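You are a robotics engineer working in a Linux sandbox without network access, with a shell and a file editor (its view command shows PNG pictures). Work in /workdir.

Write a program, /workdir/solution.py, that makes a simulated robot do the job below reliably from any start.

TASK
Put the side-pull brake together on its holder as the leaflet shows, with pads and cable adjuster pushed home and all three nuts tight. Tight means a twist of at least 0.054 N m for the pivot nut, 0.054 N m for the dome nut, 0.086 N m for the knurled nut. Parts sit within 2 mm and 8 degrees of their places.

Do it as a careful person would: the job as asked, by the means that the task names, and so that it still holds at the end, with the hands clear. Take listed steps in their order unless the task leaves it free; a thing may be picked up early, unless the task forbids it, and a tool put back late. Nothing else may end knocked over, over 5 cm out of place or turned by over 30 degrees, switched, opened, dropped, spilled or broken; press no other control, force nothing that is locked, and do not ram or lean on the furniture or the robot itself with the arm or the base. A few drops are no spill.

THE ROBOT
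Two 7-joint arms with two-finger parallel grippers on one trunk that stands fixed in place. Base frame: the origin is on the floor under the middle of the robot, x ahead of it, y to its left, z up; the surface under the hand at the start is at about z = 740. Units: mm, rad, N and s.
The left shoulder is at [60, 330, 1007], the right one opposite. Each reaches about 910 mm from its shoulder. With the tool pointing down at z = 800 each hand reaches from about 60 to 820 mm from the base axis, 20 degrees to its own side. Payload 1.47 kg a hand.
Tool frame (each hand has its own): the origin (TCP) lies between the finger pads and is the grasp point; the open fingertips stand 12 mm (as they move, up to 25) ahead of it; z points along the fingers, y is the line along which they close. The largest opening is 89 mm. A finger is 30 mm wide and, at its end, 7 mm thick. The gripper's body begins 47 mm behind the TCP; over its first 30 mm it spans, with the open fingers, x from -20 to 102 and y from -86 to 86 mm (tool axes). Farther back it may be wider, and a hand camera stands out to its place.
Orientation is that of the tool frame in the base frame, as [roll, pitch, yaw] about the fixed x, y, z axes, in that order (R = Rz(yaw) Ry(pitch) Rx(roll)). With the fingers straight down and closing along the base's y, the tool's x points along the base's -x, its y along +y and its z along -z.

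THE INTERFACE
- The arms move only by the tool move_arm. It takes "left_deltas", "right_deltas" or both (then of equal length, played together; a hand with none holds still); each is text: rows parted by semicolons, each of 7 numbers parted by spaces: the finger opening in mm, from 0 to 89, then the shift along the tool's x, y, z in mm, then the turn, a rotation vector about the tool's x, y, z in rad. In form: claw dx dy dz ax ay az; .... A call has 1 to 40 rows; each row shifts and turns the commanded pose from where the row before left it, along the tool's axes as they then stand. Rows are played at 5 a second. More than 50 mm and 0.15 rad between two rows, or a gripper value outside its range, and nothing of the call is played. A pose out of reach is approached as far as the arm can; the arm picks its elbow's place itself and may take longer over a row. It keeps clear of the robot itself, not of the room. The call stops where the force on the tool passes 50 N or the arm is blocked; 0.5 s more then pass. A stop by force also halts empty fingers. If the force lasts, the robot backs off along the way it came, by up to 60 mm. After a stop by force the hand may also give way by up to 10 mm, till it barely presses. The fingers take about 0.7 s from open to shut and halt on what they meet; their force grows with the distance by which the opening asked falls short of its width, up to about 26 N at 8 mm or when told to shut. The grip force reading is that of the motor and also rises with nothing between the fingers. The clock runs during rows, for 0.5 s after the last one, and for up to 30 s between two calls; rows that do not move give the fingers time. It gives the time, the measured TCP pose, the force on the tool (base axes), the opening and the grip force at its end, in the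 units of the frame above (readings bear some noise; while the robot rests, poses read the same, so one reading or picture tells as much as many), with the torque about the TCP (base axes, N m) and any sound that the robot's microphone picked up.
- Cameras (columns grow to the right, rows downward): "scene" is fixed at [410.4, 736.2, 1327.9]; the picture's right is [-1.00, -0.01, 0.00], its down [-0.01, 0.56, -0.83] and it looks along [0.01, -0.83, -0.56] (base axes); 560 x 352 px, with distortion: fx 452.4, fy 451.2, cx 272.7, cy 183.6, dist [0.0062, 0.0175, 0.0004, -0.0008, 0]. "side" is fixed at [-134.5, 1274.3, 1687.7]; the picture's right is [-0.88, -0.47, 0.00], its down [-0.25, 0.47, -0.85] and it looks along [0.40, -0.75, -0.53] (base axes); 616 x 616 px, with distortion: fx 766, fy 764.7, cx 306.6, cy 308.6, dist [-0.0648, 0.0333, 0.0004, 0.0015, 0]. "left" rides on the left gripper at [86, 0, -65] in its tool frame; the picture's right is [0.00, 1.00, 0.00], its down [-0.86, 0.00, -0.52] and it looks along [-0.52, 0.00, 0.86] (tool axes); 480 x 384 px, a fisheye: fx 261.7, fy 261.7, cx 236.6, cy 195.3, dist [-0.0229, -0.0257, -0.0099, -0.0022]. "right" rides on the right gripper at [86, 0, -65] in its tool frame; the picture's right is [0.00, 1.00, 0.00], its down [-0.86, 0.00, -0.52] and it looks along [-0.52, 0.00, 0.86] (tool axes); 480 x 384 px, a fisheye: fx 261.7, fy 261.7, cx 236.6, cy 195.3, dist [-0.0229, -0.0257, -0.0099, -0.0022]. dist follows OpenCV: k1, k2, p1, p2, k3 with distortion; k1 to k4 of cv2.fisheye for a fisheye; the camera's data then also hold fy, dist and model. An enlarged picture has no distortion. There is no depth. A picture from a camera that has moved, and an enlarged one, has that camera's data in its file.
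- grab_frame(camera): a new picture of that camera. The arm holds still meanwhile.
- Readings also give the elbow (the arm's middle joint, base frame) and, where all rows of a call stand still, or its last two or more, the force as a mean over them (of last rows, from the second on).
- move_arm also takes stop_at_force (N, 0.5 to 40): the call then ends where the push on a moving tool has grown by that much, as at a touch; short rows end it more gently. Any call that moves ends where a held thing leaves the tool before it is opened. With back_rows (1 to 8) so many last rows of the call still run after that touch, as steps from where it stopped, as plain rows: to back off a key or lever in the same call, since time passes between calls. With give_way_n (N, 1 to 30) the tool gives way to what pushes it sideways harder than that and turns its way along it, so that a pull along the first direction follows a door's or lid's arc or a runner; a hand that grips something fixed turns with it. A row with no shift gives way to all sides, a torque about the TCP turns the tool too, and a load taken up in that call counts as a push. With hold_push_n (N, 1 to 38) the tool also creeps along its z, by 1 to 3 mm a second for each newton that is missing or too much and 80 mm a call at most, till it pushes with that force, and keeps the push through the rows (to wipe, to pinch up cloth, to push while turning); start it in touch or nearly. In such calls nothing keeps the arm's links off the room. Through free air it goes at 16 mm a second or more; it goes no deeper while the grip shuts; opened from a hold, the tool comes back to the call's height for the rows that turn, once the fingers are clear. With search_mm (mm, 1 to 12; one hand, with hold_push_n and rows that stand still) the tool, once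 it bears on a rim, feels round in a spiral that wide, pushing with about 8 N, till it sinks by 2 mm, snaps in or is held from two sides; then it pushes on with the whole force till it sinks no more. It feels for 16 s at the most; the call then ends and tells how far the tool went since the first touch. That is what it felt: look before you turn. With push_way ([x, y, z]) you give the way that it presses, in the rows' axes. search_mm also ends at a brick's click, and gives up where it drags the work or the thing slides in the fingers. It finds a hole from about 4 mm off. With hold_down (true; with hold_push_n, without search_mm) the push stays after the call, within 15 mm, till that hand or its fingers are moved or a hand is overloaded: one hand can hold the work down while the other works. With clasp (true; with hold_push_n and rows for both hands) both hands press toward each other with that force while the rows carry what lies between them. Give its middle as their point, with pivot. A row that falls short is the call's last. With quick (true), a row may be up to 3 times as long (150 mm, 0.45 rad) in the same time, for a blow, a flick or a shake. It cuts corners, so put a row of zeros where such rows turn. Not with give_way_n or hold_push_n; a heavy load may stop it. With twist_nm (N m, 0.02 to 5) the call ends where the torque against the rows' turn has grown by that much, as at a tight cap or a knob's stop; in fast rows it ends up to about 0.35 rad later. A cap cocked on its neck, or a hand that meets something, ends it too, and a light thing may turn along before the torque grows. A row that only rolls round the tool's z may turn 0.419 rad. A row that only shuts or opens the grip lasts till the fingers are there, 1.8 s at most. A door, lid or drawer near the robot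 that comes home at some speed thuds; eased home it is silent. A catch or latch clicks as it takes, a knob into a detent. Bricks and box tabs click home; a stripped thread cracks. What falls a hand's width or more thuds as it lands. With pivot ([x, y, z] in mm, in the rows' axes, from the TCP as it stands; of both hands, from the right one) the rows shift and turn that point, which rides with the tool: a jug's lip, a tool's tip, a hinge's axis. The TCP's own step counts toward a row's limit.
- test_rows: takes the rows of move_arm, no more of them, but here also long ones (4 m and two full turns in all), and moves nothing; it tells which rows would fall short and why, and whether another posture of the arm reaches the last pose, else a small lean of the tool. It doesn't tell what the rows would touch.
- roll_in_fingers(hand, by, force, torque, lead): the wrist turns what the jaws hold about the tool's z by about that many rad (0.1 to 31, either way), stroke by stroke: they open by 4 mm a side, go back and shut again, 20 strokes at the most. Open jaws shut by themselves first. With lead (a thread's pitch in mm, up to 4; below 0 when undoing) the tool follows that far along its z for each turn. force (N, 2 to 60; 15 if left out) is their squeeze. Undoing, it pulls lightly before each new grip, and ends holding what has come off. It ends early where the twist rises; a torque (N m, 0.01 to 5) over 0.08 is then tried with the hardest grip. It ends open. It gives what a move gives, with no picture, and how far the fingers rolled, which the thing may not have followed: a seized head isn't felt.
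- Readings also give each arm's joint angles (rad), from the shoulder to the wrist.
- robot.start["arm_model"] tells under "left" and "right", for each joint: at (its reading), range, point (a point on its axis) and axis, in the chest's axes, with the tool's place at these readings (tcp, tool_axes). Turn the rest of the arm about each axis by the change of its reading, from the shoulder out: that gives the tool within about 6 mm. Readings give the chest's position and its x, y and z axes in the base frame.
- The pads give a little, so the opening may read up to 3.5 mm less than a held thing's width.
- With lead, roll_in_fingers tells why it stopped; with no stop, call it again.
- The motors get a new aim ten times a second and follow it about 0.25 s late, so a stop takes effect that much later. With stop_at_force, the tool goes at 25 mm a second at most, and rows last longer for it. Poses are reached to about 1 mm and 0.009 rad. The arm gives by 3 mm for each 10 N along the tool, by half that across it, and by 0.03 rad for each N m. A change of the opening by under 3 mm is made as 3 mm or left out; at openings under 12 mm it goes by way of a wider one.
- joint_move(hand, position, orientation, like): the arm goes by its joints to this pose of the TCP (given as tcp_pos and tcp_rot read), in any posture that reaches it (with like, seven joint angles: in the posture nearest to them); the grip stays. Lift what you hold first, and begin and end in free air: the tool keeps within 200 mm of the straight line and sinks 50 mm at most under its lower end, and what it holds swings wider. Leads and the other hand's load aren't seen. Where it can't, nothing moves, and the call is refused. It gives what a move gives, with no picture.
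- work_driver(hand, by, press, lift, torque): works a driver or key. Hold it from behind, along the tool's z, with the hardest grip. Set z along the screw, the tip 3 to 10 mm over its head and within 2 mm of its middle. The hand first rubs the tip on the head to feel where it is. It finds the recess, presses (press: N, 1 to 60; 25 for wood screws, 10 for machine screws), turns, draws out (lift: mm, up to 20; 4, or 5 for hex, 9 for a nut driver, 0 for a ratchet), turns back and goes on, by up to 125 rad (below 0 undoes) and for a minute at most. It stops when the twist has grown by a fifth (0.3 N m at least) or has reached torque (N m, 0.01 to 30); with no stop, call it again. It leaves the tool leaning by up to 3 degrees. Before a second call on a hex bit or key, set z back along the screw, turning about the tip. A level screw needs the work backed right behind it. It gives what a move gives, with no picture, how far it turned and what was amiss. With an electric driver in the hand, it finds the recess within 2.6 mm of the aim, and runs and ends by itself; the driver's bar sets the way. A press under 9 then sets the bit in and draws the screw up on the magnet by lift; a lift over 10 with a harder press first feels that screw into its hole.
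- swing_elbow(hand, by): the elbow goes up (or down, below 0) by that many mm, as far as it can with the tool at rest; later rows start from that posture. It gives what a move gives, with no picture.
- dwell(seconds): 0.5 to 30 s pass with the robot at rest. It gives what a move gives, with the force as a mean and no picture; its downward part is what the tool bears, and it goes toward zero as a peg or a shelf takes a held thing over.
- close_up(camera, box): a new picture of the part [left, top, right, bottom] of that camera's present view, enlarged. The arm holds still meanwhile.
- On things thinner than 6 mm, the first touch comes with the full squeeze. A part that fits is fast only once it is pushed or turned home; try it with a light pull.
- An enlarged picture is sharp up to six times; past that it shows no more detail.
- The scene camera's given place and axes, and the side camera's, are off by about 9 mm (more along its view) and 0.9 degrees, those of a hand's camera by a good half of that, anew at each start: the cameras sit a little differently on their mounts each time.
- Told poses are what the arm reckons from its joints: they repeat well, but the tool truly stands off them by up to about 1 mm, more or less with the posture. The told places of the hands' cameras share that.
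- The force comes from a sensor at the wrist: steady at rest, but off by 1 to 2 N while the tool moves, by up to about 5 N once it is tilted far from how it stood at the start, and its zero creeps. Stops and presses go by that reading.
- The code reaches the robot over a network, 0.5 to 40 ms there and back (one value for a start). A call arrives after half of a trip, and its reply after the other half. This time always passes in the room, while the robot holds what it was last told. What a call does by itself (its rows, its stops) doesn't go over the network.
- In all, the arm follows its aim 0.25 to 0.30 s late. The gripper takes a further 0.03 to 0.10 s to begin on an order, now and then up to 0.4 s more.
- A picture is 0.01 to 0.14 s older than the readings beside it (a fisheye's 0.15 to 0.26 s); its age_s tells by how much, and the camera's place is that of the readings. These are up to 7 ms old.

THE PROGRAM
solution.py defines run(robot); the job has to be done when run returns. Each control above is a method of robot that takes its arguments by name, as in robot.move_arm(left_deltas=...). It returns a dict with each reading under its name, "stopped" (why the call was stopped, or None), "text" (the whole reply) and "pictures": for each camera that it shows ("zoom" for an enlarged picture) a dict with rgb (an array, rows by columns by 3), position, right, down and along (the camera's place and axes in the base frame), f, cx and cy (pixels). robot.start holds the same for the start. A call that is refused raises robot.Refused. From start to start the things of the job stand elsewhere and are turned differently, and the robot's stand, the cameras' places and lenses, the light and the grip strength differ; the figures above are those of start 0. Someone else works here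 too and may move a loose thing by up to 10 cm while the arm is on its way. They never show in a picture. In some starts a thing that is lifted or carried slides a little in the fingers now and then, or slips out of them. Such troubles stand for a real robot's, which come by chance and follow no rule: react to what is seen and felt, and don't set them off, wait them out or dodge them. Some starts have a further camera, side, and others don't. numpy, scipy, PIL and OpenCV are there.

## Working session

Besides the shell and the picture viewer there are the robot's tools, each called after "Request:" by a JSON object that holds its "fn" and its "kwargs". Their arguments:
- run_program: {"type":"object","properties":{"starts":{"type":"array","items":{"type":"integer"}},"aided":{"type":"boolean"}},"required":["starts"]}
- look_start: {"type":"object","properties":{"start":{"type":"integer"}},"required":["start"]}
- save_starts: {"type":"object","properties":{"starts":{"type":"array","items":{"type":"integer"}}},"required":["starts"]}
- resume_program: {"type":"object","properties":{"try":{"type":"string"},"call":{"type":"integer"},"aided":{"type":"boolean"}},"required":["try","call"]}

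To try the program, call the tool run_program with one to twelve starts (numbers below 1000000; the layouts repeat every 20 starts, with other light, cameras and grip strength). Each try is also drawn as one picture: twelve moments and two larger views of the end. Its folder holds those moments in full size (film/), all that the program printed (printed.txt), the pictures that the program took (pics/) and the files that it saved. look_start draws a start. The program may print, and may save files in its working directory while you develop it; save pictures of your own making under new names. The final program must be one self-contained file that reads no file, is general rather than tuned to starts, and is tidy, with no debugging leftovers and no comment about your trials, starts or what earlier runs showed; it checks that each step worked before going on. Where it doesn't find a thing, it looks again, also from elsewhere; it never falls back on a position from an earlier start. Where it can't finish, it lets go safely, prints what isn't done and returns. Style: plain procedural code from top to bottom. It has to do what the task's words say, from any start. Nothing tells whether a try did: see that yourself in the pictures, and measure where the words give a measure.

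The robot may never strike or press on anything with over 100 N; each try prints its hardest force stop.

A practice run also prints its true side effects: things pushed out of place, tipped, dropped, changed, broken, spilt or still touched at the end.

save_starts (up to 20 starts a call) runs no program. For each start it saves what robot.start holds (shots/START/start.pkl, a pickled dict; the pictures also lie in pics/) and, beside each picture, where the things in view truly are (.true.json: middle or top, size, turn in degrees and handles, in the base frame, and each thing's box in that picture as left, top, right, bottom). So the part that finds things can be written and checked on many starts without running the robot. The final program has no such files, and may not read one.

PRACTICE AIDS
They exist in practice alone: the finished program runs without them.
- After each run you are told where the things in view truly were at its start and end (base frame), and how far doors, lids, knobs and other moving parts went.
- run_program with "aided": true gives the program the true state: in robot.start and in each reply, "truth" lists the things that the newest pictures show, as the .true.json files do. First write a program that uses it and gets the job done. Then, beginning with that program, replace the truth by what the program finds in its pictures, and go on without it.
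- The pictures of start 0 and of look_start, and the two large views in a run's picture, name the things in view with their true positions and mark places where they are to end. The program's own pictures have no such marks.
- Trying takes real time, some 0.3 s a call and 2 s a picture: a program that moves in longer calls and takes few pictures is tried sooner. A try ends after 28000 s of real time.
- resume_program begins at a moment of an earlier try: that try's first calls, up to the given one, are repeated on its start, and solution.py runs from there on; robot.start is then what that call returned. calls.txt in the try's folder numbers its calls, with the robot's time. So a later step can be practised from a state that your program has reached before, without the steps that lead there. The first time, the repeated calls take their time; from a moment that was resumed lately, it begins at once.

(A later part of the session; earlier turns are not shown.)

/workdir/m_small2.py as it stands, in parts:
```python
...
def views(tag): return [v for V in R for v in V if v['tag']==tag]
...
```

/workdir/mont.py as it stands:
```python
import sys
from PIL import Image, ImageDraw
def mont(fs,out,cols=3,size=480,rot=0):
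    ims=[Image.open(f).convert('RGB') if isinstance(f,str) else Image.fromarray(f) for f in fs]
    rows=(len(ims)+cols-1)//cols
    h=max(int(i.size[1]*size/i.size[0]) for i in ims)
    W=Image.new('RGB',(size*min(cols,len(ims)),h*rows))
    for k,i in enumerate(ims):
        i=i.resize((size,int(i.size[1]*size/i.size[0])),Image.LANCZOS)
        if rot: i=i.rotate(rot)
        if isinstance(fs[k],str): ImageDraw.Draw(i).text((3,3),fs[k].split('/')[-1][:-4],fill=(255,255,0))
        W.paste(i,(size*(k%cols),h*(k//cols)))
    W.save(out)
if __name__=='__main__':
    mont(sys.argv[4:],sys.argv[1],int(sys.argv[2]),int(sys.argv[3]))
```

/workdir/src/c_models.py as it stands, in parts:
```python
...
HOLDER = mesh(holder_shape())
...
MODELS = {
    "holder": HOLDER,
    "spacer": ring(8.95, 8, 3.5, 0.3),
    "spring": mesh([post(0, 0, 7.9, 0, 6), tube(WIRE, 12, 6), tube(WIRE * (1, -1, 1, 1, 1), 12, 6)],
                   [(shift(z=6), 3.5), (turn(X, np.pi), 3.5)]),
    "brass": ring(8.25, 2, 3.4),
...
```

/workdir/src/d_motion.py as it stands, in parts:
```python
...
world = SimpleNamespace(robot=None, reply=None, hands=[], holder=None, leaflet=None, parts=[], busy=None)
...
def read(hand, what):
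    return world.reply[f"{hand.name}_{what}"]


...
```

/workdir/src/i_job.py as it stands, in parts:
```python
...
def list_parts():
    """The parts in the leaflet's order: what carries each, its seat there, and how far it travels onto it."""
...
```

View /workdir/pics/leaf.png

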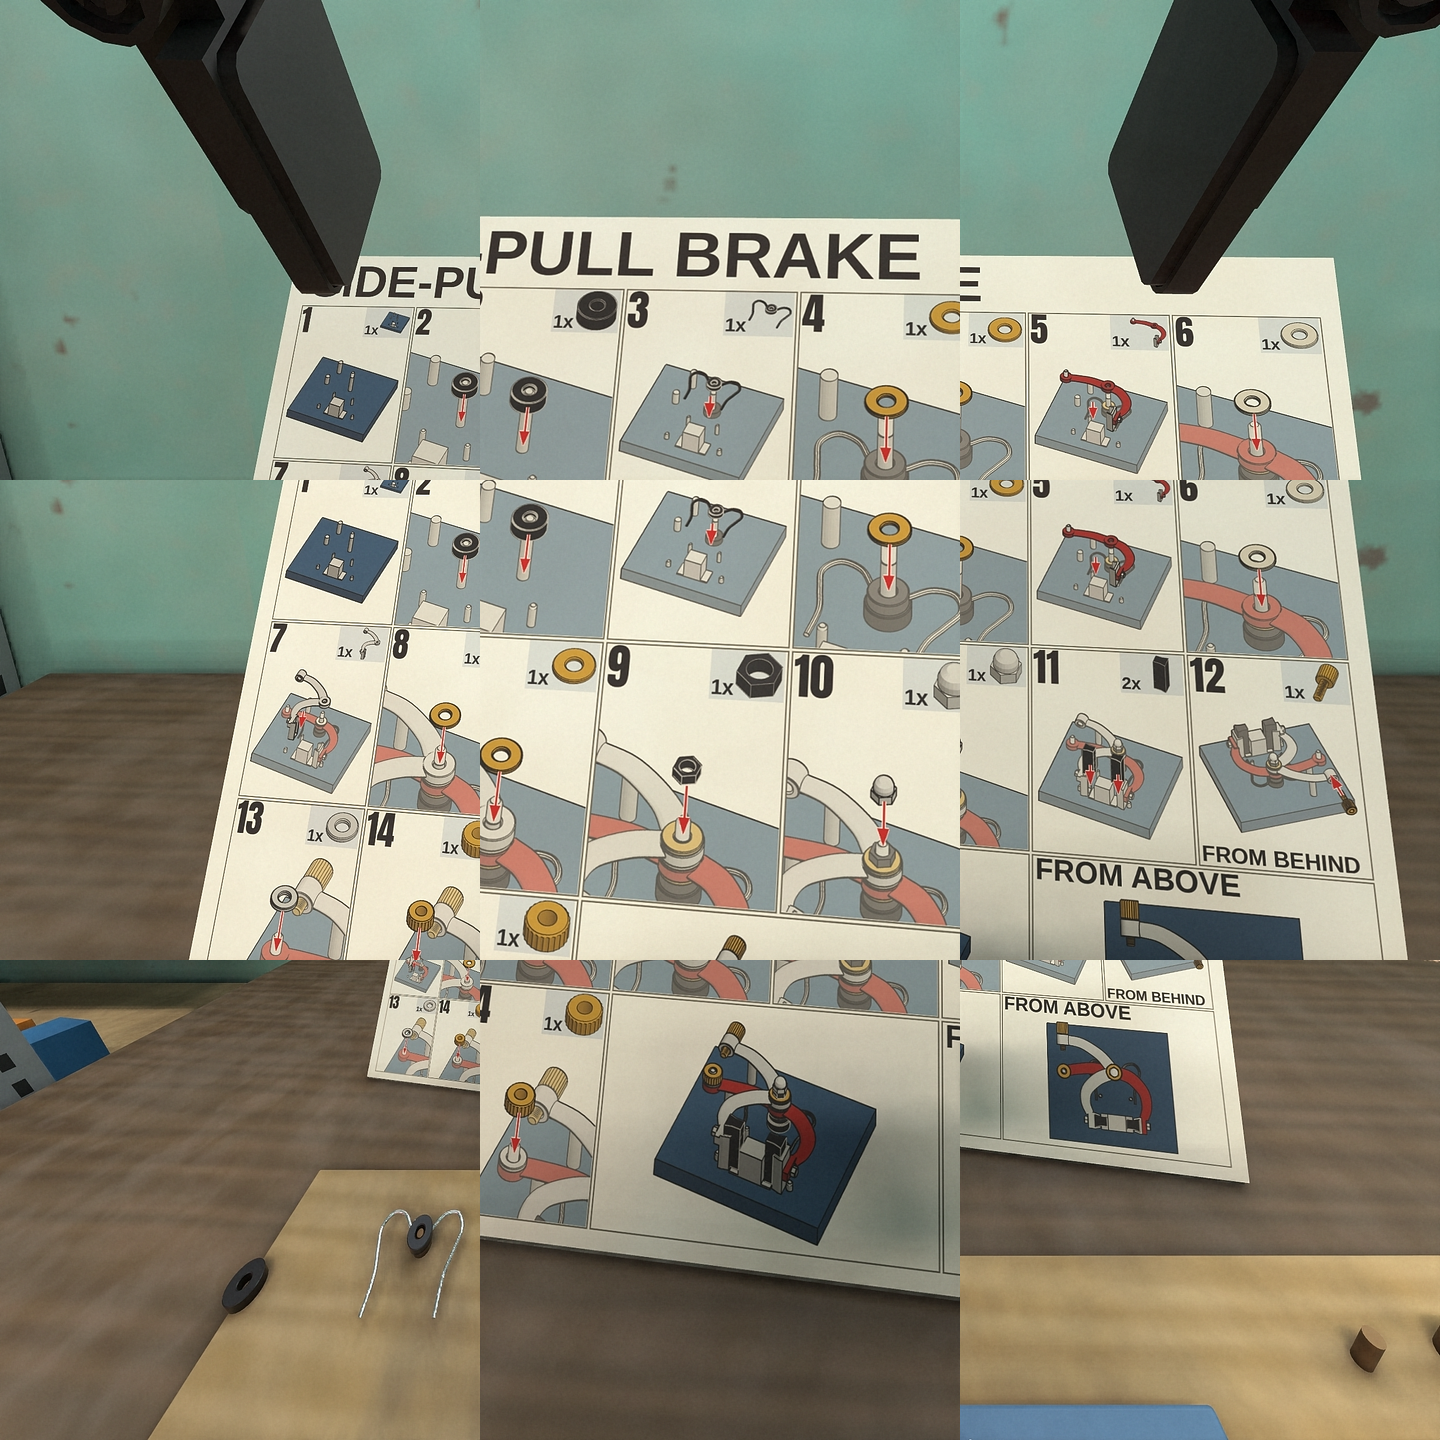

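```bash
cd /workdir && cat >> dev.py <<'E'
def loadtry(d):
    """views of a try with the new hooks; returns list of views (rgb loaded lazily through getv)"""
    V=[]; f=open(d+'/views.pk','rb')
    while True:
        try: V.append(pickle.load(f))
        except EOFError: break
    F=sorted(glob.glob(d+'/pics/*_zoom.png'),key=lambda s:int(s.split('/')[-1].split('_')[0]))
    for v,p in zip(V,F): v['file']=p
    assert len(V)==len(F),(len(V),len(F))
    return V
def getv(v):
    v=dict(v); v['rgb']=np.array(Image.open(v['file']).convert('RGB'))
    h=SimpleNamespace(name=v['hand'],side=1 if v['hand']=='left' else -1,site=v['site'],mount=v['mount'],board=v['board'],held=v['held'])
    return h,v
def setworld(v=None):
    world.holder = SimpleNamespace(name="holder", kind="holder", model=HOLDER, carrier=None, pose=np.eye(4), fitted=True)
    world.parts=list_parts()
    if v:
        world.holder.pose=v['holder']
        for p,(T,f) in zip(world.parts,v['poses']): p.pose,p.fitted=T,f
    return world.parts
def loadstate(f):
    d=pickle.load(open(sorted(glob.glob(f))[0],'rb'))
    world.hands,world.parts,world.busy,world.holder,world.leaflet=d['hands'],d['parts'],d['busy'],d['holder'],d.get('leaflet')
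    for p in world.parts+[world.holder]: p.model=MODELS[p.kind]
    return world.parts
def sheet(d,idx,out='pics/a.png',cols=4,size=400):
    V=loadtry(d); ims=[]
    for i in idx:
        im=np.array(Image.open(V[i]['file']).convert('RGB').resize((size,size),Image.LANCZOS)); cv2.putText(im,str(i),(4,16),0,0.55,(255,255,0),2); ims.append(im)
    mont(ims,out,cols,size)
E
python3 -c "
exec(open('dev.py').read())
A=loadtry('runs/027_start31');B=loadtry('runs/027_start33');C=loadtry('runs/027_start30')
mont([A[i]['file'] for i in (50,52,53,58)]+[B[i]['file'] for i in (49,51,52)]+[C[i]['file'] for i in (0,39,40,41,1)],'pics/a.png',4,400)"
```

```text
(no output)
```

View /workdir/pics/a.png

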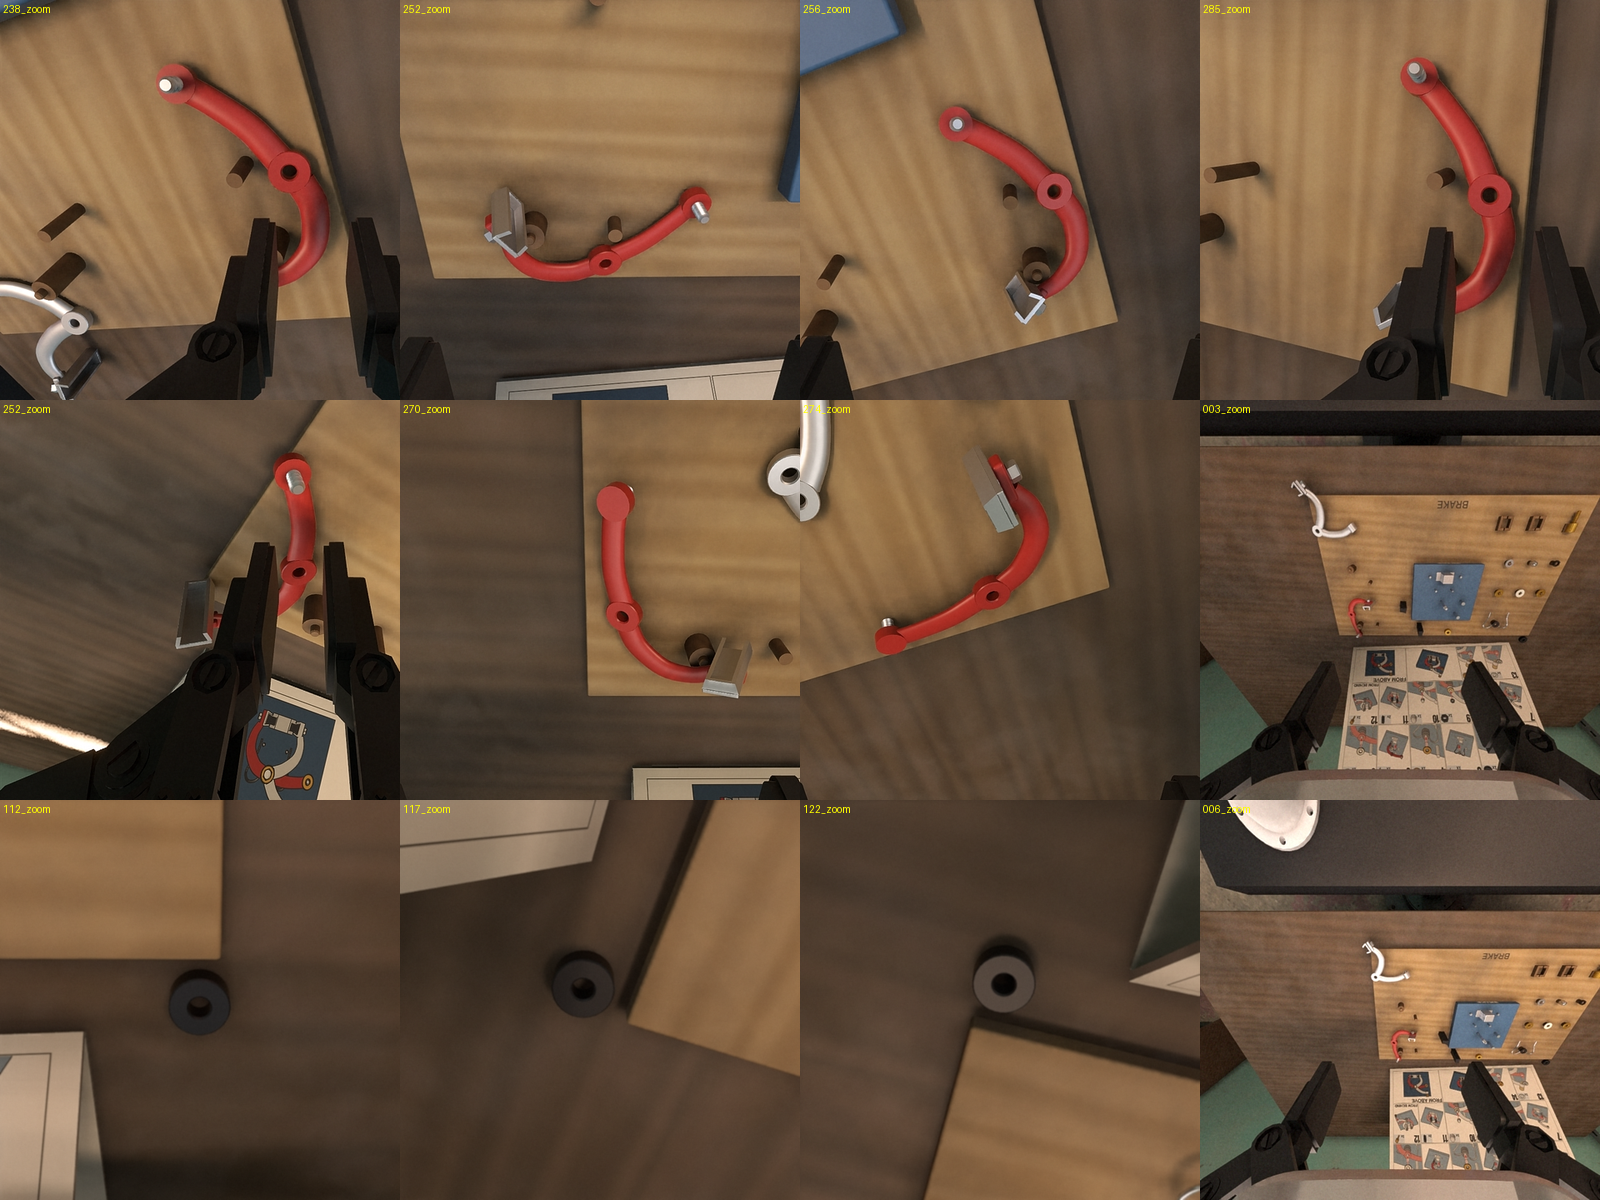

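```bash
cd /workdir && cut -c1-150 runs/027_start32/log.txt | grep -v "REAL\|above\|entry\|blobs\|  press\|reached\|closed" | sed 's/\[.stopped in row.*//' | awk '/fine/{printf "%s ",$3; next} /stroke/{printf "\n%s %s %s %s %s ",$1,$3,$4,$5,$(NF-1); next} {print}' | awk '/DONE dome/{f=1} /TROUBLE|TIGHT|DONE|True [0-9]/{if(!f)print} f'
```

```text
209 slide True 36.96 [-0.1 -0.2  0.7]
211 slide True 36.96 [ 0.1 -0.4  0.8]
213 slide True 39.86 [-0.2 -0.5  0.2]
216 slide True 39.96 [0.1 0.1 0.6]
216 TROUBLE the pivot spacer sticks
281 DONE pivot spacer
318 DONE return spring
355 DONE first brass washer
375 TROUBLE stopped in row 5 (right hand): the held thing left the tool; the commanded pose is now the measured one
435 DONE red arm
470 slide True 3.99 [-0.2  0.4 -0.2]
478 DONE nylon washer
506 slide True 1.9 [ 0.2 -0.5  0.4]
514 slide True 2.57 [-0.3  0.1  0.8]
517 slide True 2.57 [-0.1 -0.1  0.9]
523 slide True 2.72 [-0.1  0.1  1.1]
531 slide True 3.23 [ 0.2 -0.2  1. ]
534 slide True 2.53 [ 0.2 -0.1  0.3]
537 TROUBLE the silver arm does not go in
600 DONE silver arm
632 slide True 1.42 [-0.1  0.3  0.2]
642 DONE second brass washer
669 slide True 5.06 [ 0.4 -0.1 -0.2]
672 slide True 5.06 [0.3 0.1 0. ]
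716 True 19.8 3.0 -0.01 0.01 0.01 0.0 0.01 0.01 
745 True 32.4 0.9 -0.01 0.01 0.0 0.0 
755 True 36.7 1.1 -0.07 0.07 0.07 0.09 0.08 0.09 0.15 760 TIGHT pivot nut 0.15 turns 6.02 1.0
764 DONE pivot nut
786 slide True 2.21 [0.4 0.2 0.1]
789 slide True 2.21 [0.4 0.1 0.2]
843 True 24.0 0.3 0.02 0.13 844 TIGHT dome nut 0.13 turns 4.02 0.3
848 DONE dome nut
853 PLAN fitting_plans red arm's pad right 2.5 21 [ 0.   0.  58.6] yaws -0.05 -3.14 leans [0. 0.] z 20.0 unreachable 0
857 hover red arm's pad 0.88 [0.6 0.3 0. ] 89
874 held red arm's pad [-0.1  -0.46  0.  ] [ 0.1 -0.2 -0.3] 0.61 90
874 holder [-0.17 -0.2  -0.07] 0.58 at [-0.  -0.1] -0.2 arms [(0.6, array([ 0.4, -0.3])), (-0.8, array([-0., -0.]))]
878 slide False 0.44 [-0.1  0.2  0.1]
883 slide False 0.24 [ 0.   0.  -0.1]
885 slide False -0.26 [0.2 0.2 0.2]
893 top [-0.3  0.3  0.1]
914   pull 2 [-0.2 -0.2 -0.1] [-52.1 -17.9  80.2]
915   pull 3.5 [-0.1 -0.3 -0.2] [-52.2 -18.3  82.3]
916   pull 5 [0.  0.  0.1] [-52.2 -18.1  83.1]
916 FAST red arm's pad False 12.5
924 seat red arm's pad 0.89 [-0.6   0.27 -1.02] [-0.   0.   0.1] 91
924 DONE red arm's pad
929 PLAN fitting_plans silver arm's pad left 2.8 21 [ 0.   0.  58.6] yaws 2.14 -0.02 leans [0. 0.] z 20.0 unreachable 0
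932 hover silver arm's pad 0.78 [ 0.1 -0.2  0. ] 92
947 held silver arm's pad [-0.06  0.19  0.  ] [-0.1  0.3  0.5] 0.75 93
947 holder [ 0.86  0.72 -0.05] 0.61 at [0.8 0.7] -0.0 arms [(1.1, array([ 0.3, -0.3])), (-0.6, array([-0.1,  0. ]))]
952 slide False 0.14 [0.7 0.4 0.2]
956 slide False 0.24 [ 0.2 -0.1  0.5]
959 slide False -0.16 [0.4 0.1 0.5]
967 top [ 0.3  0.1 -0.2]
987   pull 2 [-0.1  0.3 -0.1] [-51.8  18.2  81.1]
988   pull 3.5 [-0.3  0.3  0. ] [-51.7  18.3  82.1]
988   pull 5 [-0.1  0.  -0.2] [-52.   18.2  84.2]
989 FAST silver arm's pad False 12.5
996 seat silver arm's pad 0.89 [ 0.04 -0.21  0.05] [-0.2 -0.3  0.2] 94
996 DONE silver arm's pad
996 PLAN fitting_plans cable adjuster left 6.3 21 [17.2  0.  22.1] yaws 3.14 3.13 leans [0. 0.] z 44.8 unreachable 0
1003 hover cable adjuster 0.02 [ 0.1 -1.1 -0. ] 95
1003 TROUBLE the cable adjuster is not where it was
1010 holder [ 0.37 -0.81 -0.04] 0.73 at [ 1.2 -0.2] 0.0 arms [(1.0, array([ 0.4, -0.4])), (-0.7, array([-0.1,  0. ]))]
1019 examined left [-143.  215.    5.] [('adjuster', 0.3)] 98
1024 examined left [-143.  215.    5.] [('adjuster', 0.28)] 99
1038 examined left [-103.  215.    5.] [('adjuster', 0.85)] 102
1038   found cable adjuster [424.2 195.3 756.2] 0
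1038 PLAN fitting_plans cable adjuster left 6.3 21 [17.2  0.  22.1] yaws 3.13 3.13 leans [0. 0.] z 44.8 unreachable 0
1044 hover cable adjuster 0.78 [-0.4  0.3  0. ] 103
1057 held cable adjuster [-1.52  0.03 -0.  ] [-0.  -1.4 -0.1] 0.8 104
1057 holder [-1.18  0.13 -0.14] 0.77 at [ 0. -0.] -0.1 arms [(0.5, array([ 0.4, -0.4])), (-0.7, array([-0.1,  0. ]))]
1062 slide False 0.33 [ 0.2  0.2 -0.4]
1065 slide False 0.02 [ 0.2 -0.1 -0.2]
1067 slide False 0.03 [0. 0. 0.]
1085 seat cable adjuster 0.57 [ 0.87 -0.52 -0.17] [ 0.  -1.7  0.1] 105
1092   pull 2 [-0.2  0.1  0. ] [56.5 55.7 67.8]
1093   pull 3.5 [-0.8 -0.5 -0.3] [58.5 55.8 67.7]
1094   pull 5 [-0.3 -0.7  0. ] [60.6 55.5 68. ]
1095 FAST cable adjuster False 12.9
1114 seat cable adjuster 0.48 [-0.09  0.64  0.03] [ 0.  -1.5  0.7] 106
1114 DONE cable adjuster
1114 PLAN fitting_plans cable washer left 3.9 23 [ 5.8  1.6 22.3] yaws 0.26 1.58 leans [0. 0.] z 40.0 unreachable 0
1122 hover cable washer 0.62 [-0.3  0.5  0. ] 107
1136 held cable washer [-0.19 -0.01 -0.  ] [-0.  -1.2  0. ] 0.83 108
1136 holder [-0.19  0.16  0.12] 0.6 at [-0.2  0.1] 0.1 arms [(0.9, array([ 0.4, -0.4])), (0.4, array([-0.1,  0. ]))]
1141 slide False 0.68 [ 0.2 -0.2 -0.5]
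1143 slide False 0.28 [-0.1 -0.2 -0.2]
1145 slide False 0.78 [ 0.6 -0.1  1.6]
1149 seat cable washer 0.7 [ 0.29 -0.28 -0.14] [ 0.4 -0.  -0. ] 109
1149 DONE cable washer
1154 PLAN fitting_plans knurled nut right 2.6 24 [ 0.   0.  26.8] yaws -2.06 -1.55 leans [0. 0.] z 42.0 unreachable 0
1158 hover knurled nut 0.79 [ 0.3 -0.1  0. ] 110
1171 held knurled nut [-0.06  0.04 -0.  ] [ 0.  -0.1  0. ] 0.88 111
1171 holder [ 0.92 -0.74 -0.01] 0.6 at [ 0.7 -0.6] 0.1 arms [(0.8, array([ 0.4, -0.3])), (0.6, array([-0.2,  0.1]))]
1176 slide False 0.2 [0.2 0.2 0.2]
1179 slide True 4.0 [ 0.  -0.1  0.6]
1181 slide True 4.0 [-0.1  0.   0.6]
1181 range -4.6 -0.1

1188 False 0.0 5.1 -0.02 1189   pull 2 [ 0.1 -0.3 -1.2] [-4.  55.4 75.5]
1190   pull 3.5 [ 0.1 -1.1 -1.7] [-4.  55.3 77. ]
1191   pull 5 [ 0.1 -1.2 -2.7] [-4.1 54.7 78. ]
1192 ENGAGED knurled nut False

1200 False 3.0 4.3 -0.02 
1207 False 7.5 3.6 0.01 
1215 False 11.9 2.9 0.0 
1222 True 16.4 2.2 0.0 0.01 -0.03 -0.01 0.01 0.0 
1230 False 20.1 2.3 0.0 
1234 False 21.3 2.0 0.0 
1241 False 22.5 1.2 -0.01 
1252 False 27.0 0.4 -0.01 
1264 False 31.5 -0.2 0.0 
1269 False 35.9 -0.1 0.01 
1274 True 37.1 -0.2 -0.05 0.05 0.06 0.09 0.07 0.07 0.06 0.06 0.07 0.05 0.04 0.03 0.06 0.05 0.06 
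1293 False 38.4 -0.1 0.02 
1298 True 39.6 -0.2 -0.02 0.04 0.05 0.05 
1306 True 40.9 0.3 -0.03 0.07 0.08 0.08 0.08 0.09 0.08 0.08 0.05 0.04 0.07 0.08 0.09 0.09 0.07 
1323 True 41.6 0.1 0.0 0.07 0.06 0.05 0.02 0.04 0.0 0.08 0.06 0.09 0.1 0.1 0.01 0.09 0.12 
1346 False 42.6 -0.2 0.05 
1352 True 47.1 -0.3 -0.06 0.06 0.07 0.08 0.08 0.09 0.11 0.09 0.06 0.05 0.03 0.03 0.06 0.04 0.04 
1370 True 47.8 0.0 -0.03 0.07 0.1 0.09 0.06 0.04 0.03 0.04 0.08 0.08 0.06 0.07 0.06 0.08 0.05 
1394 False 50.4 -0.2 0.09 
1406 False 54.9 -0.1 0.07 
1411 True 59.3 -0.3 -0.02 0.05 0.08 0.04 0.09 0.05 0.09 0.05 0.1 0.11 0.11 0.03 0.03 0.02 0.04 
1435 False 60.1 -0.3 0.09 
1446 False 64.5 -0.2 0.12 
1458 False 69.0 -0.2 0.1 1462 TROUBLE the knurled nut does not come tight
1470 holder [-1.72 -0.33 -0.04] 0.63 at [-1.  -0.9] -0.3 arms [(-0.4, array([ 0.4, -0.3])), (-0.1, array([-0.1,  0. ]))]
1472 seat knurled nut 0.73 [0.77 0.07 0.43] [ 0.1 -0.1  2. ] 113
1477 PLAN fitting_plans knurled nut left 2.4 24 [ 0.   0.  26.8] yaws 2.64 2.87 leans [0. 0.] z 42.0 unreachable 0
1490 range 0.1 4.6

1491 True 0.0 -0.2 -0.02 0.11 0.12 0.12 0.12 0.08 0.05 0.05 0.08 0.09 0.12 0.09 0.11 0.1 0.11 1505   pull 2 [-0.6  2.1 -0.9] [-4.5 55.3 70.2]
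1506   pull 3.5 [-0.4  0.  -1.1] [-4.5 55.2 71.9]
1507   pull 5 [-0.1 -0.5 -2. ] [-4.7 55.1 72.8]
1508 ENGAGED knurled nut False

1518 False 0.7 -0.1 0.12 
1524 True 5.2 -0.2 -0.06 0.12 0.1 0.11 0.12 0.15 0.11 0.12 0.06 0.08 0.05 0.06 0.08 0.11 0.09 
1547 False 6.2 -0.2 0.13 
1558 False 10.6 -0.1 0.1 
1565 True 15.1 -0.7 -0.07 0.07 0.05 0.1 0.1 0.1 0.11 0.12 0.12 0.06 0.12 0.11 0.09 0.08 0.05 1578 TIGHT knurled nut 0.13 turns 2.65 -0.7
1582 seat knurled nut 0.85 [ 0.43 -0.1  -0.5 ] [-0.  -0.2 -0.2] 115
1582 DONE knurled nut
1586 holder [ 0.17 -0.26 -0.09] 0.69 at [-0.8 -1.2] -0.5 arms [(-1.0, array([ 0.3, -0.3])), (-0.2, array([-0., -0.]))]
1586 brake [0.6  0.18]
```

```bash
cd /workdir && cut -c1-150 runs/027_start25/log.txt | grep -v "REAL\|above\|entry\|blobs\|  press\|reached\|closed" | sed 's/\[.stopped in row.*//' | awk '/fine/{printf "%s ",$3; next} /stroke/{printf "\n%s %s %s %s %s ",$1,$3,$4,$5,$(NF-1); next} {print}' | awk '/DONE silver arm.s pad/{f=1} /TROUBLE|TIGHT|DONE|True [0-9]|FAST|PLAN.*arm /{if(!f)print} f'; grep REAL runs/027_start25/log.txt | tr '\n' ';'
```

```text
170 slide True 3.57 [ 0.4 -1.4  0.6]
173 slide True 3.67 [ 0.2 -1.6  0.8]
175 slide True 3.47 [-0.1 -0.2  0.2]
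189 slide True 27.22 [ 3.4 -4.  -2.1]
196 TROUBLE the pivot spacer sticks
265 DONE pivot spacer
288 slide True 27.64 [-0.1 -0.1 -0.3]
299 DONE return spring
340 DONE first brass washer
345 PLAN fitting_plans red arm right 7.2 25 [ -7.6 -15.5  23.8] yaws -5.17 -2.01 leans [16.  0.] z 34.0 unreachable 0
379 slide True 11.79 [-0.8 -0.6 -0.4]
388 DONE red arm
417 slide True 2.46 [-0.3 -0.1  0. ]
419 slide True 2.46 [-0.3 -0.2  0.1]
434 DONE nylon washer
438 PLAN fitting_plans silver arm right 3.8 26 [-18.5  26.7  23.8] yaws -1.72 -0.59 leans [29.  0.] z 42.0 unreachable 0
468 slide True 1.31 [-0.3 -1.   0.3]
473 DONE silver arm
511 DONE second brass washer
537 slide True 4.74 [-1.2  0.3  0.6]
539 slide True 4.74 [-0.1  0.   0.1]
551 False 0.8 5.3 0.02 555 TROUBLE the pivot nut is not in the fingers
580 slide True 3.69 [-0.2 -0.1 -0.1]
583 slide True 3.69 [ 1.8  0.1 -0.2]
585 slide True 3.69 [ 2.2  0.  -0.1]
587 slide True 3.69 [ 2.1  0.  -0.2]
597 True 0.5 4.8 0.02 0.03 0.02 
628 True 17.2 2.9 0.01 0.02 0.02 0.03 0.03 0.02 
672 True 30.9 0.1 -0.07 -0.05 0.01 0.07 0.1 0.11 0.18 677 TIGHT pivot nut 0.17 turns 5.44 0.1
681 DONE pivot nut
704 slide True 2.28 [-0.2 -0.1  0. ]
706 slide True 2.28 [-0.1  0.1  0.3]
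750 True 19.8 1.1 0.02 0.02 0.01 0.02 0.01 0.02 
770 True 24.2 0.8 0.0 0.19 771 TIGHT dome nut 0.16 turns 4.04 0.8
775 DONE dome nut
834 FAST red arm's pad False 12.3
841 DONE red arm's pad
906 FAST silver arm's pad False 12.3
914 DONE silver arm's pad
919 PLAN fitting_plans cable adjuster left 6.8 21 [17.2  0.  22.1] yaws 3.14 3.14 leans [0. 0.] z 44.8 unreachable 0
923 hover cable adjuster 0.74 [ 0.9 -0.1 -0. ] 84
937 held cable adjuster [-0.18  0.16 -0.  ] [-0.  -0.9  0.7] 0.68 85
937 holder [ 0.47  1.77 -0.25] 0.79 at [1.9 3.2] 0.3 arms [(0.3, array([ 0.4, -0.4])), (-0.3, array([-0. , -0.2]))]
942 slide False 0.02 [-0.2  0.1 -0.2]
945 slide False 0.22 [-0.2  0.1 -0.1]
947 slide False 0.02 [-0.2  0.2  0. ]
964 seat cable adjuster 0.69 [-0.3  -0.09 -0.08] [-0.   2.2  0.8] 86
968 holder [-0.57 -1.03  0.14] 0.75 at [1.3 2.2] 0.5 arms [(1.0, array([ 0.5, -0.5])), (0.6, array([-0.1, -0.1]))]
974 SQUEEZE reach False [ 0.1 -0.3  0.1]
981 SQUEEZE 24.9 28.0 [ 0.1 -1.   0.5] 
986 holder [ 0.11 -0.84 -0.18] 0.75 at [1.4 1.4] 0.4 arms [(1.1, array([ 0.5, -0.5])), (0.1, array([-0. , -0.1]))]
995   pull 2 [ 0.  -0.2 -0.1] [56.5 58.2 66.9]
996   pull 3.5 [ 0.1 -0.2 -0.1] [57.5 58.5 66.7]
997   pull 5 [ 0.  -0.1 -0.2] [59.6 58.3 66.7]
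998 FAST cable adjuster False 12.9
1012 seat cable adjuster 0.68 [ 0.27  0.15 -0.21] [ 0.   2.1 -0.4] 90
1012 DONE cable adjuster
1012 PLAN fitting_plans cable washer left 2.1 23 [ 0.   0.  22.3] yaws 3.14 2.9 leans [0. 0.] z 42.5 unreachable 0
1020 hover cable washer 0.66 [0.3 0.3 0. ] 91
1033 held cable washer [-0.58 -0.04 -0.  ] [ 0.  -1.3 -0. ] 0.81 92
1033 holder [-0.94  0.39 -0.  ] 0.67 at [0.5 1.8] 0.0 arms [(0.8, array([ 0.6, -0.4])), (-0.4, array([-0.1, -0.3]))]
1037 slide False 0.7 [-0.8  0.6  2.1]
1039 slide False -0.21 [-0.1  0.   0.1]
1042 slide False -0.31 [-0.1  0.   0. ]
1045 seat cable washer 0.79 [ 0.61 -0.04 -1.17] [ 0.1  0.3 -0. ] 93
1045 DONE cable washer
1051 PLAN fitting_plans knurled nut right 2.7 24 [ 0.   0.  26.8] yaws -2.24 -1.56 leans [0. 0.] z 42.0 unreachable 0
1056 hover knurled nut 0.75 [-0.  -0.3  0. ] 94
1068 held knurled nut [-0.55  0.05 -0.  ] [ 0.  -0.4  0. ] 0.83 95
1068 holder [ 0.83 -0.79  0.08] 0.66 at [1.3 1. ] 0.4 arms [(0.4, array([ 0.6, -0.4])), (0.2, array([-0.1, -0.2]))]
1073 slide False -0.35 [ 0.2 -1.3 -0.4]
1076 slide True 3.95 [ 0.  -0.4  0.4]
1078 slide True 3.95 [ 0.1 -0.2  0.5]
1078 range -4.6 -0.1

1085 False 0.0 5.0 0.0 1086   pull 2 [ 0.3  0.3 -1. ] [-3.7 57.  75.7]
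1087   pull 3.5 [-0.7 -0.5 -1.6] [-3.2 56.8 77. ]
1088   pull 5 [-0.3 -0.2 -2.7] [-3.5 56.6 78.6]
1089 ENGAGED knurled nut False

1096 False 3.0 4.4 -0.01 
1103 True 7.5 3.3 -0.02 -0.01 0.0 -0.01 -0.01 0.0 
1115 False 11.6 2.8 -0.02 
1123 False 16.0 2.2 -0.02 
1131 False 20.5 1.6 -0.01 
1135 False 25.0 1.2 -0.02 
1139 True 26.2 1.2 -0.03 0.0 0.0 -0.01 0.0 
1147 True 27.5 1.1 0.0 -0.01 0.0 0.0 -0.01 -0.01 
1157 False 28.0 0.9 -0.01 
1162 False 29.2 0.5 -0.02 
1168 False 30.3 0.5 0.01 
1173 False 31.5 0.3 -0.01 
1177 True 32.7 -0.1 -0.02 0.0 -0.01 -0.01 0.0 0.0 
1184 True 33.2 0.4 0.01 0.0 -0.01 0.0 0.01 -0.02 
1192 True 33.7 0.3 -0.01 -0.01 -0.01 0.0 0.0 0.01 
1200 True 34.2 0.4 0.0 -0.01 0.01 0.0 0.0 0.01 
1210 False 34.7 -0.1 0.0 
1213 True 35.9 -0.3 -0.01 0.01 0.01 -0.01 0.0 -0.01 
1222 False 36.4 -0.2 -0.02 
1228 True 37.6 -0.6 -0.05 0.04 0.04 0.02 0.07 0.13 0.06 0.12 
1239 True 38.9 -0.1 -0.1 0.06 0.08 0.1 0.07 0.06 0.08 0.08 0.05 0.07 0.06 0.1 0.08 0.12 0.09 
1256 False 39.6 -0.2 0.08 
1262 False 40.8 -0.3 0.13 
1265 True 42.0 0.1 -0.12 0.05 0.06 0.07 0.07 0.08 0.08 0.1 0.09 0.1 0.08 0.08 0.12 0.1 0.1 1278 TIGHT knurled nut 0.14 turns 6.79 0.1
1282 seat knurled nut 0.81 [ 0.46  0.75 -0.38] [-0.3 -0.2 -0.1] 96
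1282 DONE knurled nut
1287 holder [-0.55  1.01  0.29] 0.67 at [0.8 2. ] 0.2 arms [(-0.7, array([ 0.6, -0.4])), (-0.9, array([-0. , -0.2]))]
1287 brake [0.31 0.64]
136 REAL 201 cpu 21;214 REAL 344 cpu 22;265 REAL 419 cpu 29;299 REAL 479 cpu 30;340 REAL 554 cpu 32;388 REAL 641 cpu 33;434 REAL 734 cpu 35;473 REAL 825 cpu 36;511 REAL 876 cpu 38;566 REAL 1041 cpu 40;681 REAL 1737 cpu 42;775 REAL 2274 cpu 43;841 REAL 2489 cpu 44;914 REAL 2760 cpu 45;1012 REAL 3130 cpu 48;1045 REAL 3197 cpu 52;1291 REAL 4323 cpu 56;
```

```bash
cd /workdir
sed -n '/PLAN fitting_plans pivot spacer/,/TROUBLE/p' runs/027_start25/log.txt | head -32 | cut -c1-140; echo; sed -n '/PLAN fitting_plans pivot spacer/,/TROUBLE/p' runs/027_start32/log.txt | head -12| cut -c1-140; echo; sed -n '/DONE first brass/,/DONE silver arm/p' runs/027_start32/log.txt | cut -c1-150 | grep -v REAL; sed -n '/PLAN fitting_plans pivot nut/,/TROUBLE/p' runs/027_start25/log.txt | head -24 | cut -c1-140
```

```text
141 PLAN fitting_plans pivot spacer left 9.6 26 [ 6.  -0.  26.1] yaws 1.56 1.57 leans [53.  0.] z 18.0 unreachable 0
146 hover pivot spacer 0.51 [-0.1 -0.3  0. ] 38
153 reached False [ 0.07 -0.12 -0.38] [-0.1 -1.4  0.5]
154 closed 17.7 18 28.0 [ 0.1 -1.6  0.8]
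160 held pivot spacer [-0.31  0.08 -0.  ] [ 0.  -0.7  0. ] 0.74 39
160 holder [-0.16  0.32  0.19] 0.63 at [-0.2  0.3] -0.0 arms []
162 above [ 0.13 -0.38 -4.03]
165 slide False 1.43 [-0.4  0.5  2.6]
165 entry [ 0.26 -0.28  1.57] [-0.3  0.4  2.8]
166 held pivot spacer [ 1.49 -0.13  0.  ] [ 0.   0.9 -0. ] 0.78 40
166 holder [0.13 0.02 0.09] 0.67 at [-0.   0.3] -0.0 arms []
167 above [-0.53 -0.28 -3.87]
170 slide True 3.57 [ 0.4 -1.4  0.6]
173 slide True 3.67 [ 0.2 -1.6  0.8]
175 slide True 3.47 [-0.1 -0.2  0.2]
175 entry [ 0.28  0.21 -0.47] [-0.2 -0.3  0.2]
176 held pivot spacer [-0.42 -0.02 -0.  ] [ 0.  -0.2  0. ] 0.79 41
176 holder [-0.25  0.08  0.22] 0.64 at [-0.3  0.4] 0.0 arms []
178 above [ 0.08  0.15 -3.8 ]
181 slide False 2.8 [-0.1 -1.   3.1]
181 entry [ 0.28 -0.16  0.2 ] [-0.1 -1.1  3.2]
182 held pivot spacer [0.2  0.01 0.  ] [0.  0.2 0. ] 0.76 42
182 holder [ 0.27 -0.1   0.07] 0.66 at [-0.   0.3] 0.0 arms []
183 above [-0.24 -0.42 -4.42]
187 slide False 1.02 [ 1.1 -2.3  1.5]
187 entry [ 0.68 -0.04  1.98] [ 1.1 -2.4  1.6]
189 slide True 27.22 [ 3.4 -4.  -2.1]
194 slide False 2.72 [ 1.9 -3.   1.9]
196 slide False 2.52 [ 1.7 -2.9  1.9]
196 TROUBLE the pivot spacer sticks
224 PLAN fitting_plans pivot spacer left 0.0 26 [ 0.   0.  26.1] yaws 2.68 1.57 leans [0. 0.] z 18.0 unreachable 0
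234 hover pivot spacer 0.67 [ 0.  -0.7  0. ] 46

180 PLAN fitting_plans pivot spacer right 0.0 26 [ 0.   0.  26.1] yaws -2.12 -1.57 leans [0. 0.] z 18.0 unreachable 0
189 hover pivot spacer 0.69 [-0.6 -0.2  0. ] 42
196 reached False [ 0.44  0.13 -0.44] [0.  0.3 0. ]
197 closed 17.5 18 27.5 [0.2 0.3 0. ]
202 held pivot spacer [-2.44  0.07 -0.  ] [-0.  -0.5 -0. ] 0.77 43
202 holder [-0.16 -0.27  0.2 ] 0.65 at [-0.2 -0.3] -0.1 arms []
203 above [ 0.39  0.17 -3.06]
206 slide False 0.96 [-0.5 -0.4  3.1]
206 entry [0.54 0.48 2.04] [-0.2 -0.3  2.6]
209 slide True 36.96 [-0.1 -0.2  0.7]
211 slide True 36.96 [ 0.1 -0.4  0.8]
213 slide True 39.86 [-0.2 -0.5  0.2]

355 DONE first brass washer
360 PLAN fitting_plans red arm right 1.1 26 [ 0.   0.  23.8] yaws -1.81 -1.8 leans [1. 0.] z 34.0 unreachable 0
363 hover red arm 0.69 [-0.3 -0.3  0.2] 56
369 reached False [-0.04  0.01 -0.12] [ 0.   0.2 -0.2]
370 closed 17.5 17.9 27.9 [ 0.1  0.3 -0.2]
375 TROUBLE stopped in row 5 (right hand): the held thing left the tool; the commanded pose is now the measured one
380 holder [ 0.27 -0.01  0.07] 0.76 at [0.1 0.1] -0.0 arms []
388 examined right [ 13. -98.   5.] [('red', 0.23), ('red', 0.19)] 59
395 blobs red [(0.56, array([  94., -171.]))]
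400 examined right [  94. -171.    5.] [('red', 0.75), ('red', 0.3)] 62
400   found red arm [ 605.7 -178.1  759.1] 18
400 PLAN fitting_plans red arm right 4.5 21 [ 0.8 29.  23.8] yaws -1.46 -1.5 leans [18.  0.] z 34.0 unreachable 0
407 hover red arm 0.67 [ 0.1 -0.7  0.4] 63
413 reached False [-0.14 -0.12 -0.48] [ 0.6  0.  -0.6]
414 closed 13.5 13.1 27.7 [ 0.9  0.2 -0.3]
420 held red arm [-0.2   0.51  0.12] [ 0.1  0.3 -1. ] 0.71 64
420 holder [-0.03 -0.31  0.2 ] 0.76 at [ 0.1 -0.2] -0.1 arms []
422 above [-0.27  0.2  -3.55]
425 slide False 0.66 [0.1 0.1 0.2]
425 entry [-0.24  0.19  2.35] [ 0.4  0.4 -0.5]
429 slide False -0.44 [0.1 0.1 0. ]
431 slide False 0.66 [-0.3 -0.5 -0.1]
435 seat red arm 0.71 [ 0.1  -0.02 -0.49] [-0.1 -0.2 -0.4] 65
435 DONE red arm
442 PLAN fitting_plans nylon washer left 1.3 25 [ 0.   0.  22.3] yaws 3.14 1.57 leans [0. 0.] z 42.7 unreachable 0
447 hover nylon washer 0.65 [0.1 0.4 0. ] 66
453 reached False [-0.55  0.   -0.25] [ 0.5  1.4 -0.3]
454 closed 16.8 16.8 27.9 [ 0.6  1.6 -0.3]
462 held nylon washer [-0.11 -0.05 -0.  ] [ 0.  -0.1 -0. ] 0.5 67
462   wider [-0.12  0.08 -0.36] [ 0.4  3.3 -0.1] 0.67
462 holder [-0.47  0.26 -0.07] 0.61 at [-0.4  0. ] 0.1 arms [(0.2, array([ 0.1, -0.1]))]
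463 above [ 0.11  0.18 -3.55]
467 slide False 0.03 [0.2 0.  0.4]
467 entry [ 0.19 -0.07  2.96] [0.5 1.4 0.1]
470 slide True 3.99 [-0.2  0.4 -0.2]
471 slide False -0.41 [0.7 0.2 0.4]
474 slide False -0.41 [ 0.3 -0.2  0.5]
478 seat nylon washer 0.75 [-0.26 -0.3   0.12] [ 0.7 -0.   0. ] 68
478 DONE nylon washer
482 PLAN fitting_plans silver arm right 4.8 25 [-13.8  23.2  23.8] yaws -1.53 -3.9 leans [14.  0.] z 42.0 unreachable 0
485 hover silver arm 0.65 [-0.6 -0.7  0.4] 69
492 reached False [-0.11  0.47  0.71] [ 0.4 -0.3 -0.1]
493 closed 15.8 17 27.6 [ 0.3 -0.2 -0.3]
501 held silver arm [0.31 0.01 0.31] [-2.4  0.3  1.2] 0.57 70
501 holder [ 0.08  0.2  -0.03] 0.71 at [-0.3  0.2] 0.0 arms [(0.5, array([ 0.1, -0.1]))]
503 above [-0.12 -0.15 -4.09]
506 slide True 1.9 [ 0.2 -0.5  0.4]
508 slide False 1.7 [-0.8 -0.9  3.4]
508 entry [-0.22 -0.22  1.32] [-0.7 -0.4  2.9]
510 held silver arm [0.32 0.08 0.38] [-0.4 -0.5  0.2] 0.61 71
510 holder [ 0.4   0.1  -0.04] 0.72 at [0.1 0.3] -0.0 arms [(0.6, array([ 0.1, -0.1]))]
511 above [ 0.   -0.09 -3.47]
514 slide True 2.57 [-0.3  0.1  0.8]
517 slide True 2.57 [-0.1 -0.1  0.9]
517 entry [-0.2  -0.4   0.45] [0.2 0.2 0.2]
518 held silver arm [0.05 0.08 0.23] [-0.4  0.1  0.2] 0.6 72
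518 holder [-0.1  -0.2  -0.01] 0.71 at [-0.   0.1] -0.0 arms [(0.6, array([ 0.2, -0.1]))]
519 above [-0.09 -0.52 -3.3 ]
523 slide True 2.72 [-0.1  0.1  1.1]
525 slide False 2.62 [-1.  -0.3  3.9]
525 entry [ 0.07 -0.73  0.42] [-0.9 -0.1  3.2]
526 held silver arm [0.09 0.09 0.24] [-0.2  0.1 -0. ] 0.61 73
526 holder [0.   0.03 0.  ] 0.72 at [0.  0.2] -0.1 arms [(0.6, array([ 0.2, -0.1]))]
528 above [ 0.01 -0.64 -3.19]
531 slide True 3.23 [ 0.2 -0.2  1. ]
534 slide True 2.53 [ 0.2 -0.1  0.3]
536 slide False 1.93 [0.2 0.  2.9]
536 entry [ 0.29 -0.37  1.1 ] [0.4 0.3 2.1]
537 TROUBLE the silver arm does not go in
546 put down True [ 0.9 -0.   0.9] [ 0.5  0.6 -0.7]
556 holder [0.06 0.04 0.27] 0.76 at [0.1 0.2] -0.1 arms [(0.3, array([ 0.3, -0.1]))]
563 examined right [-108. -121.    5.] [('silver', 0.68), ('silver', 0.3)] 76
563   found silver arm [ 424.7 -141.5  755.5] 22
563 PLAN fitting_plans silver arm right 2.1 25 [-13.8  23.2  23.8] yaws -0.77 -0.76 leans [22.  0.] z 42.0 unreachable 0
572 hover silver arm 0.64 [0.2 0.4 0.1] 77
578 reached False [0.39 0.31 0.08] [ 0.8  0.2 -0.6]
580 closed 15.8 17 28.3 [ 0.9  0.  -0.3]
586 held silver arm [-0.07  0.98 -0.13] [ 0.5 -0.3 -1.3] 0.58 78
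586 holder [ 0.2  -0.31  0.12] 0.74 at [ 0.3 -0.1] -0.0 arms [(0.2, array([ 0.3, -0.1]))]
587 above [-0.56 -0.07 -3.86]
590 slide False 0.06 [ 0.1 -0.1  0.1]
590 entry [-0.53 -0.06  2.94] [ 0.3  0.  -0.6]
593 slide False -0.04 [ 0.2 -0.1  0.1]
596 slide False -0.04 [0.3 0.3 0.8]
600 seat silver arm 0.69 [-0.23  0.1  -0.53] [-0.2 -0.  -0.2] 79
600 DONE silver arm
511 PLAN fitting_plans pivot nut left 0.4 18 [ 0.   0.  25.4] yaws 1.04 3.14 leans [0. 0.] z 50.0 unreachable 0
515 hover pivot nut 0.75 [-1.4  0.4  0. ] 69
521 reached False [-0.15  0.18 -0.58] [ 0.2 -0.2  0.2]
522 closed 9.9 10 27.6 [ 0.1 -0.1  0.2]
530 held pivot nut [ 0.14 -0.01  0.  ] [ 0.  -0.6 -0. ] 0.77 70
530 holder [ 0.26  0.1  -0.09] 0.65 at [-0.4  1.5] 0.3 arms [(-1.1, array([ 0.1, -0.3])), (-0.7, array([-0.1, -0.1]))]
531 above [-0.02 -0.02 -3.34]
534 slide False -0.26 [-0.3  0.1 -0.1]
534 entry [-0.18 -0.02  3.25] [-0.1 -0.1 -0.1]
537 slide True 4.74 [-1.2  0.3  0.6]
539 slide True 4.74 [-0.1  0.   0.1]
539 range 0.1 4.6
541 stroke False 0.0 6.1 [ 0.4 -0.2 -0.4] 0.02 9.9 
542   pull 2 [ 1.  -1.2 -4.8] [-1.1  2.  82. ]
543 ENGAGED pivot nut True
551 stroke False 0.8 5.3 [ 0.2 -0.9  0. ] 0.02 9.9 
555 TROUBLE the pivot nut is not in the fingers
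568 PLAN fitting_plans pivot nut left 0.8 18 [ 0.   0.  25.4] yaws 1.14 3.14 leans [0. 0.] z 50.0 unreachable 0
577 reached False [ 0.   -0.27 -0.26] [ 0.  -0.2  0.1]
578 closed 9.9 10 27.5 [-2.2 -0.3  0.3]
580 slide True 3.69 [-0.2 -0.1 -0.1]
583 slide True 3.69 [ 1.8  0.1 -0.2]
585 slide True 3.69 [ 2.2  0.  -0.1]
587 slide True 3.69 [ 2.1  0.  -0.2]
```

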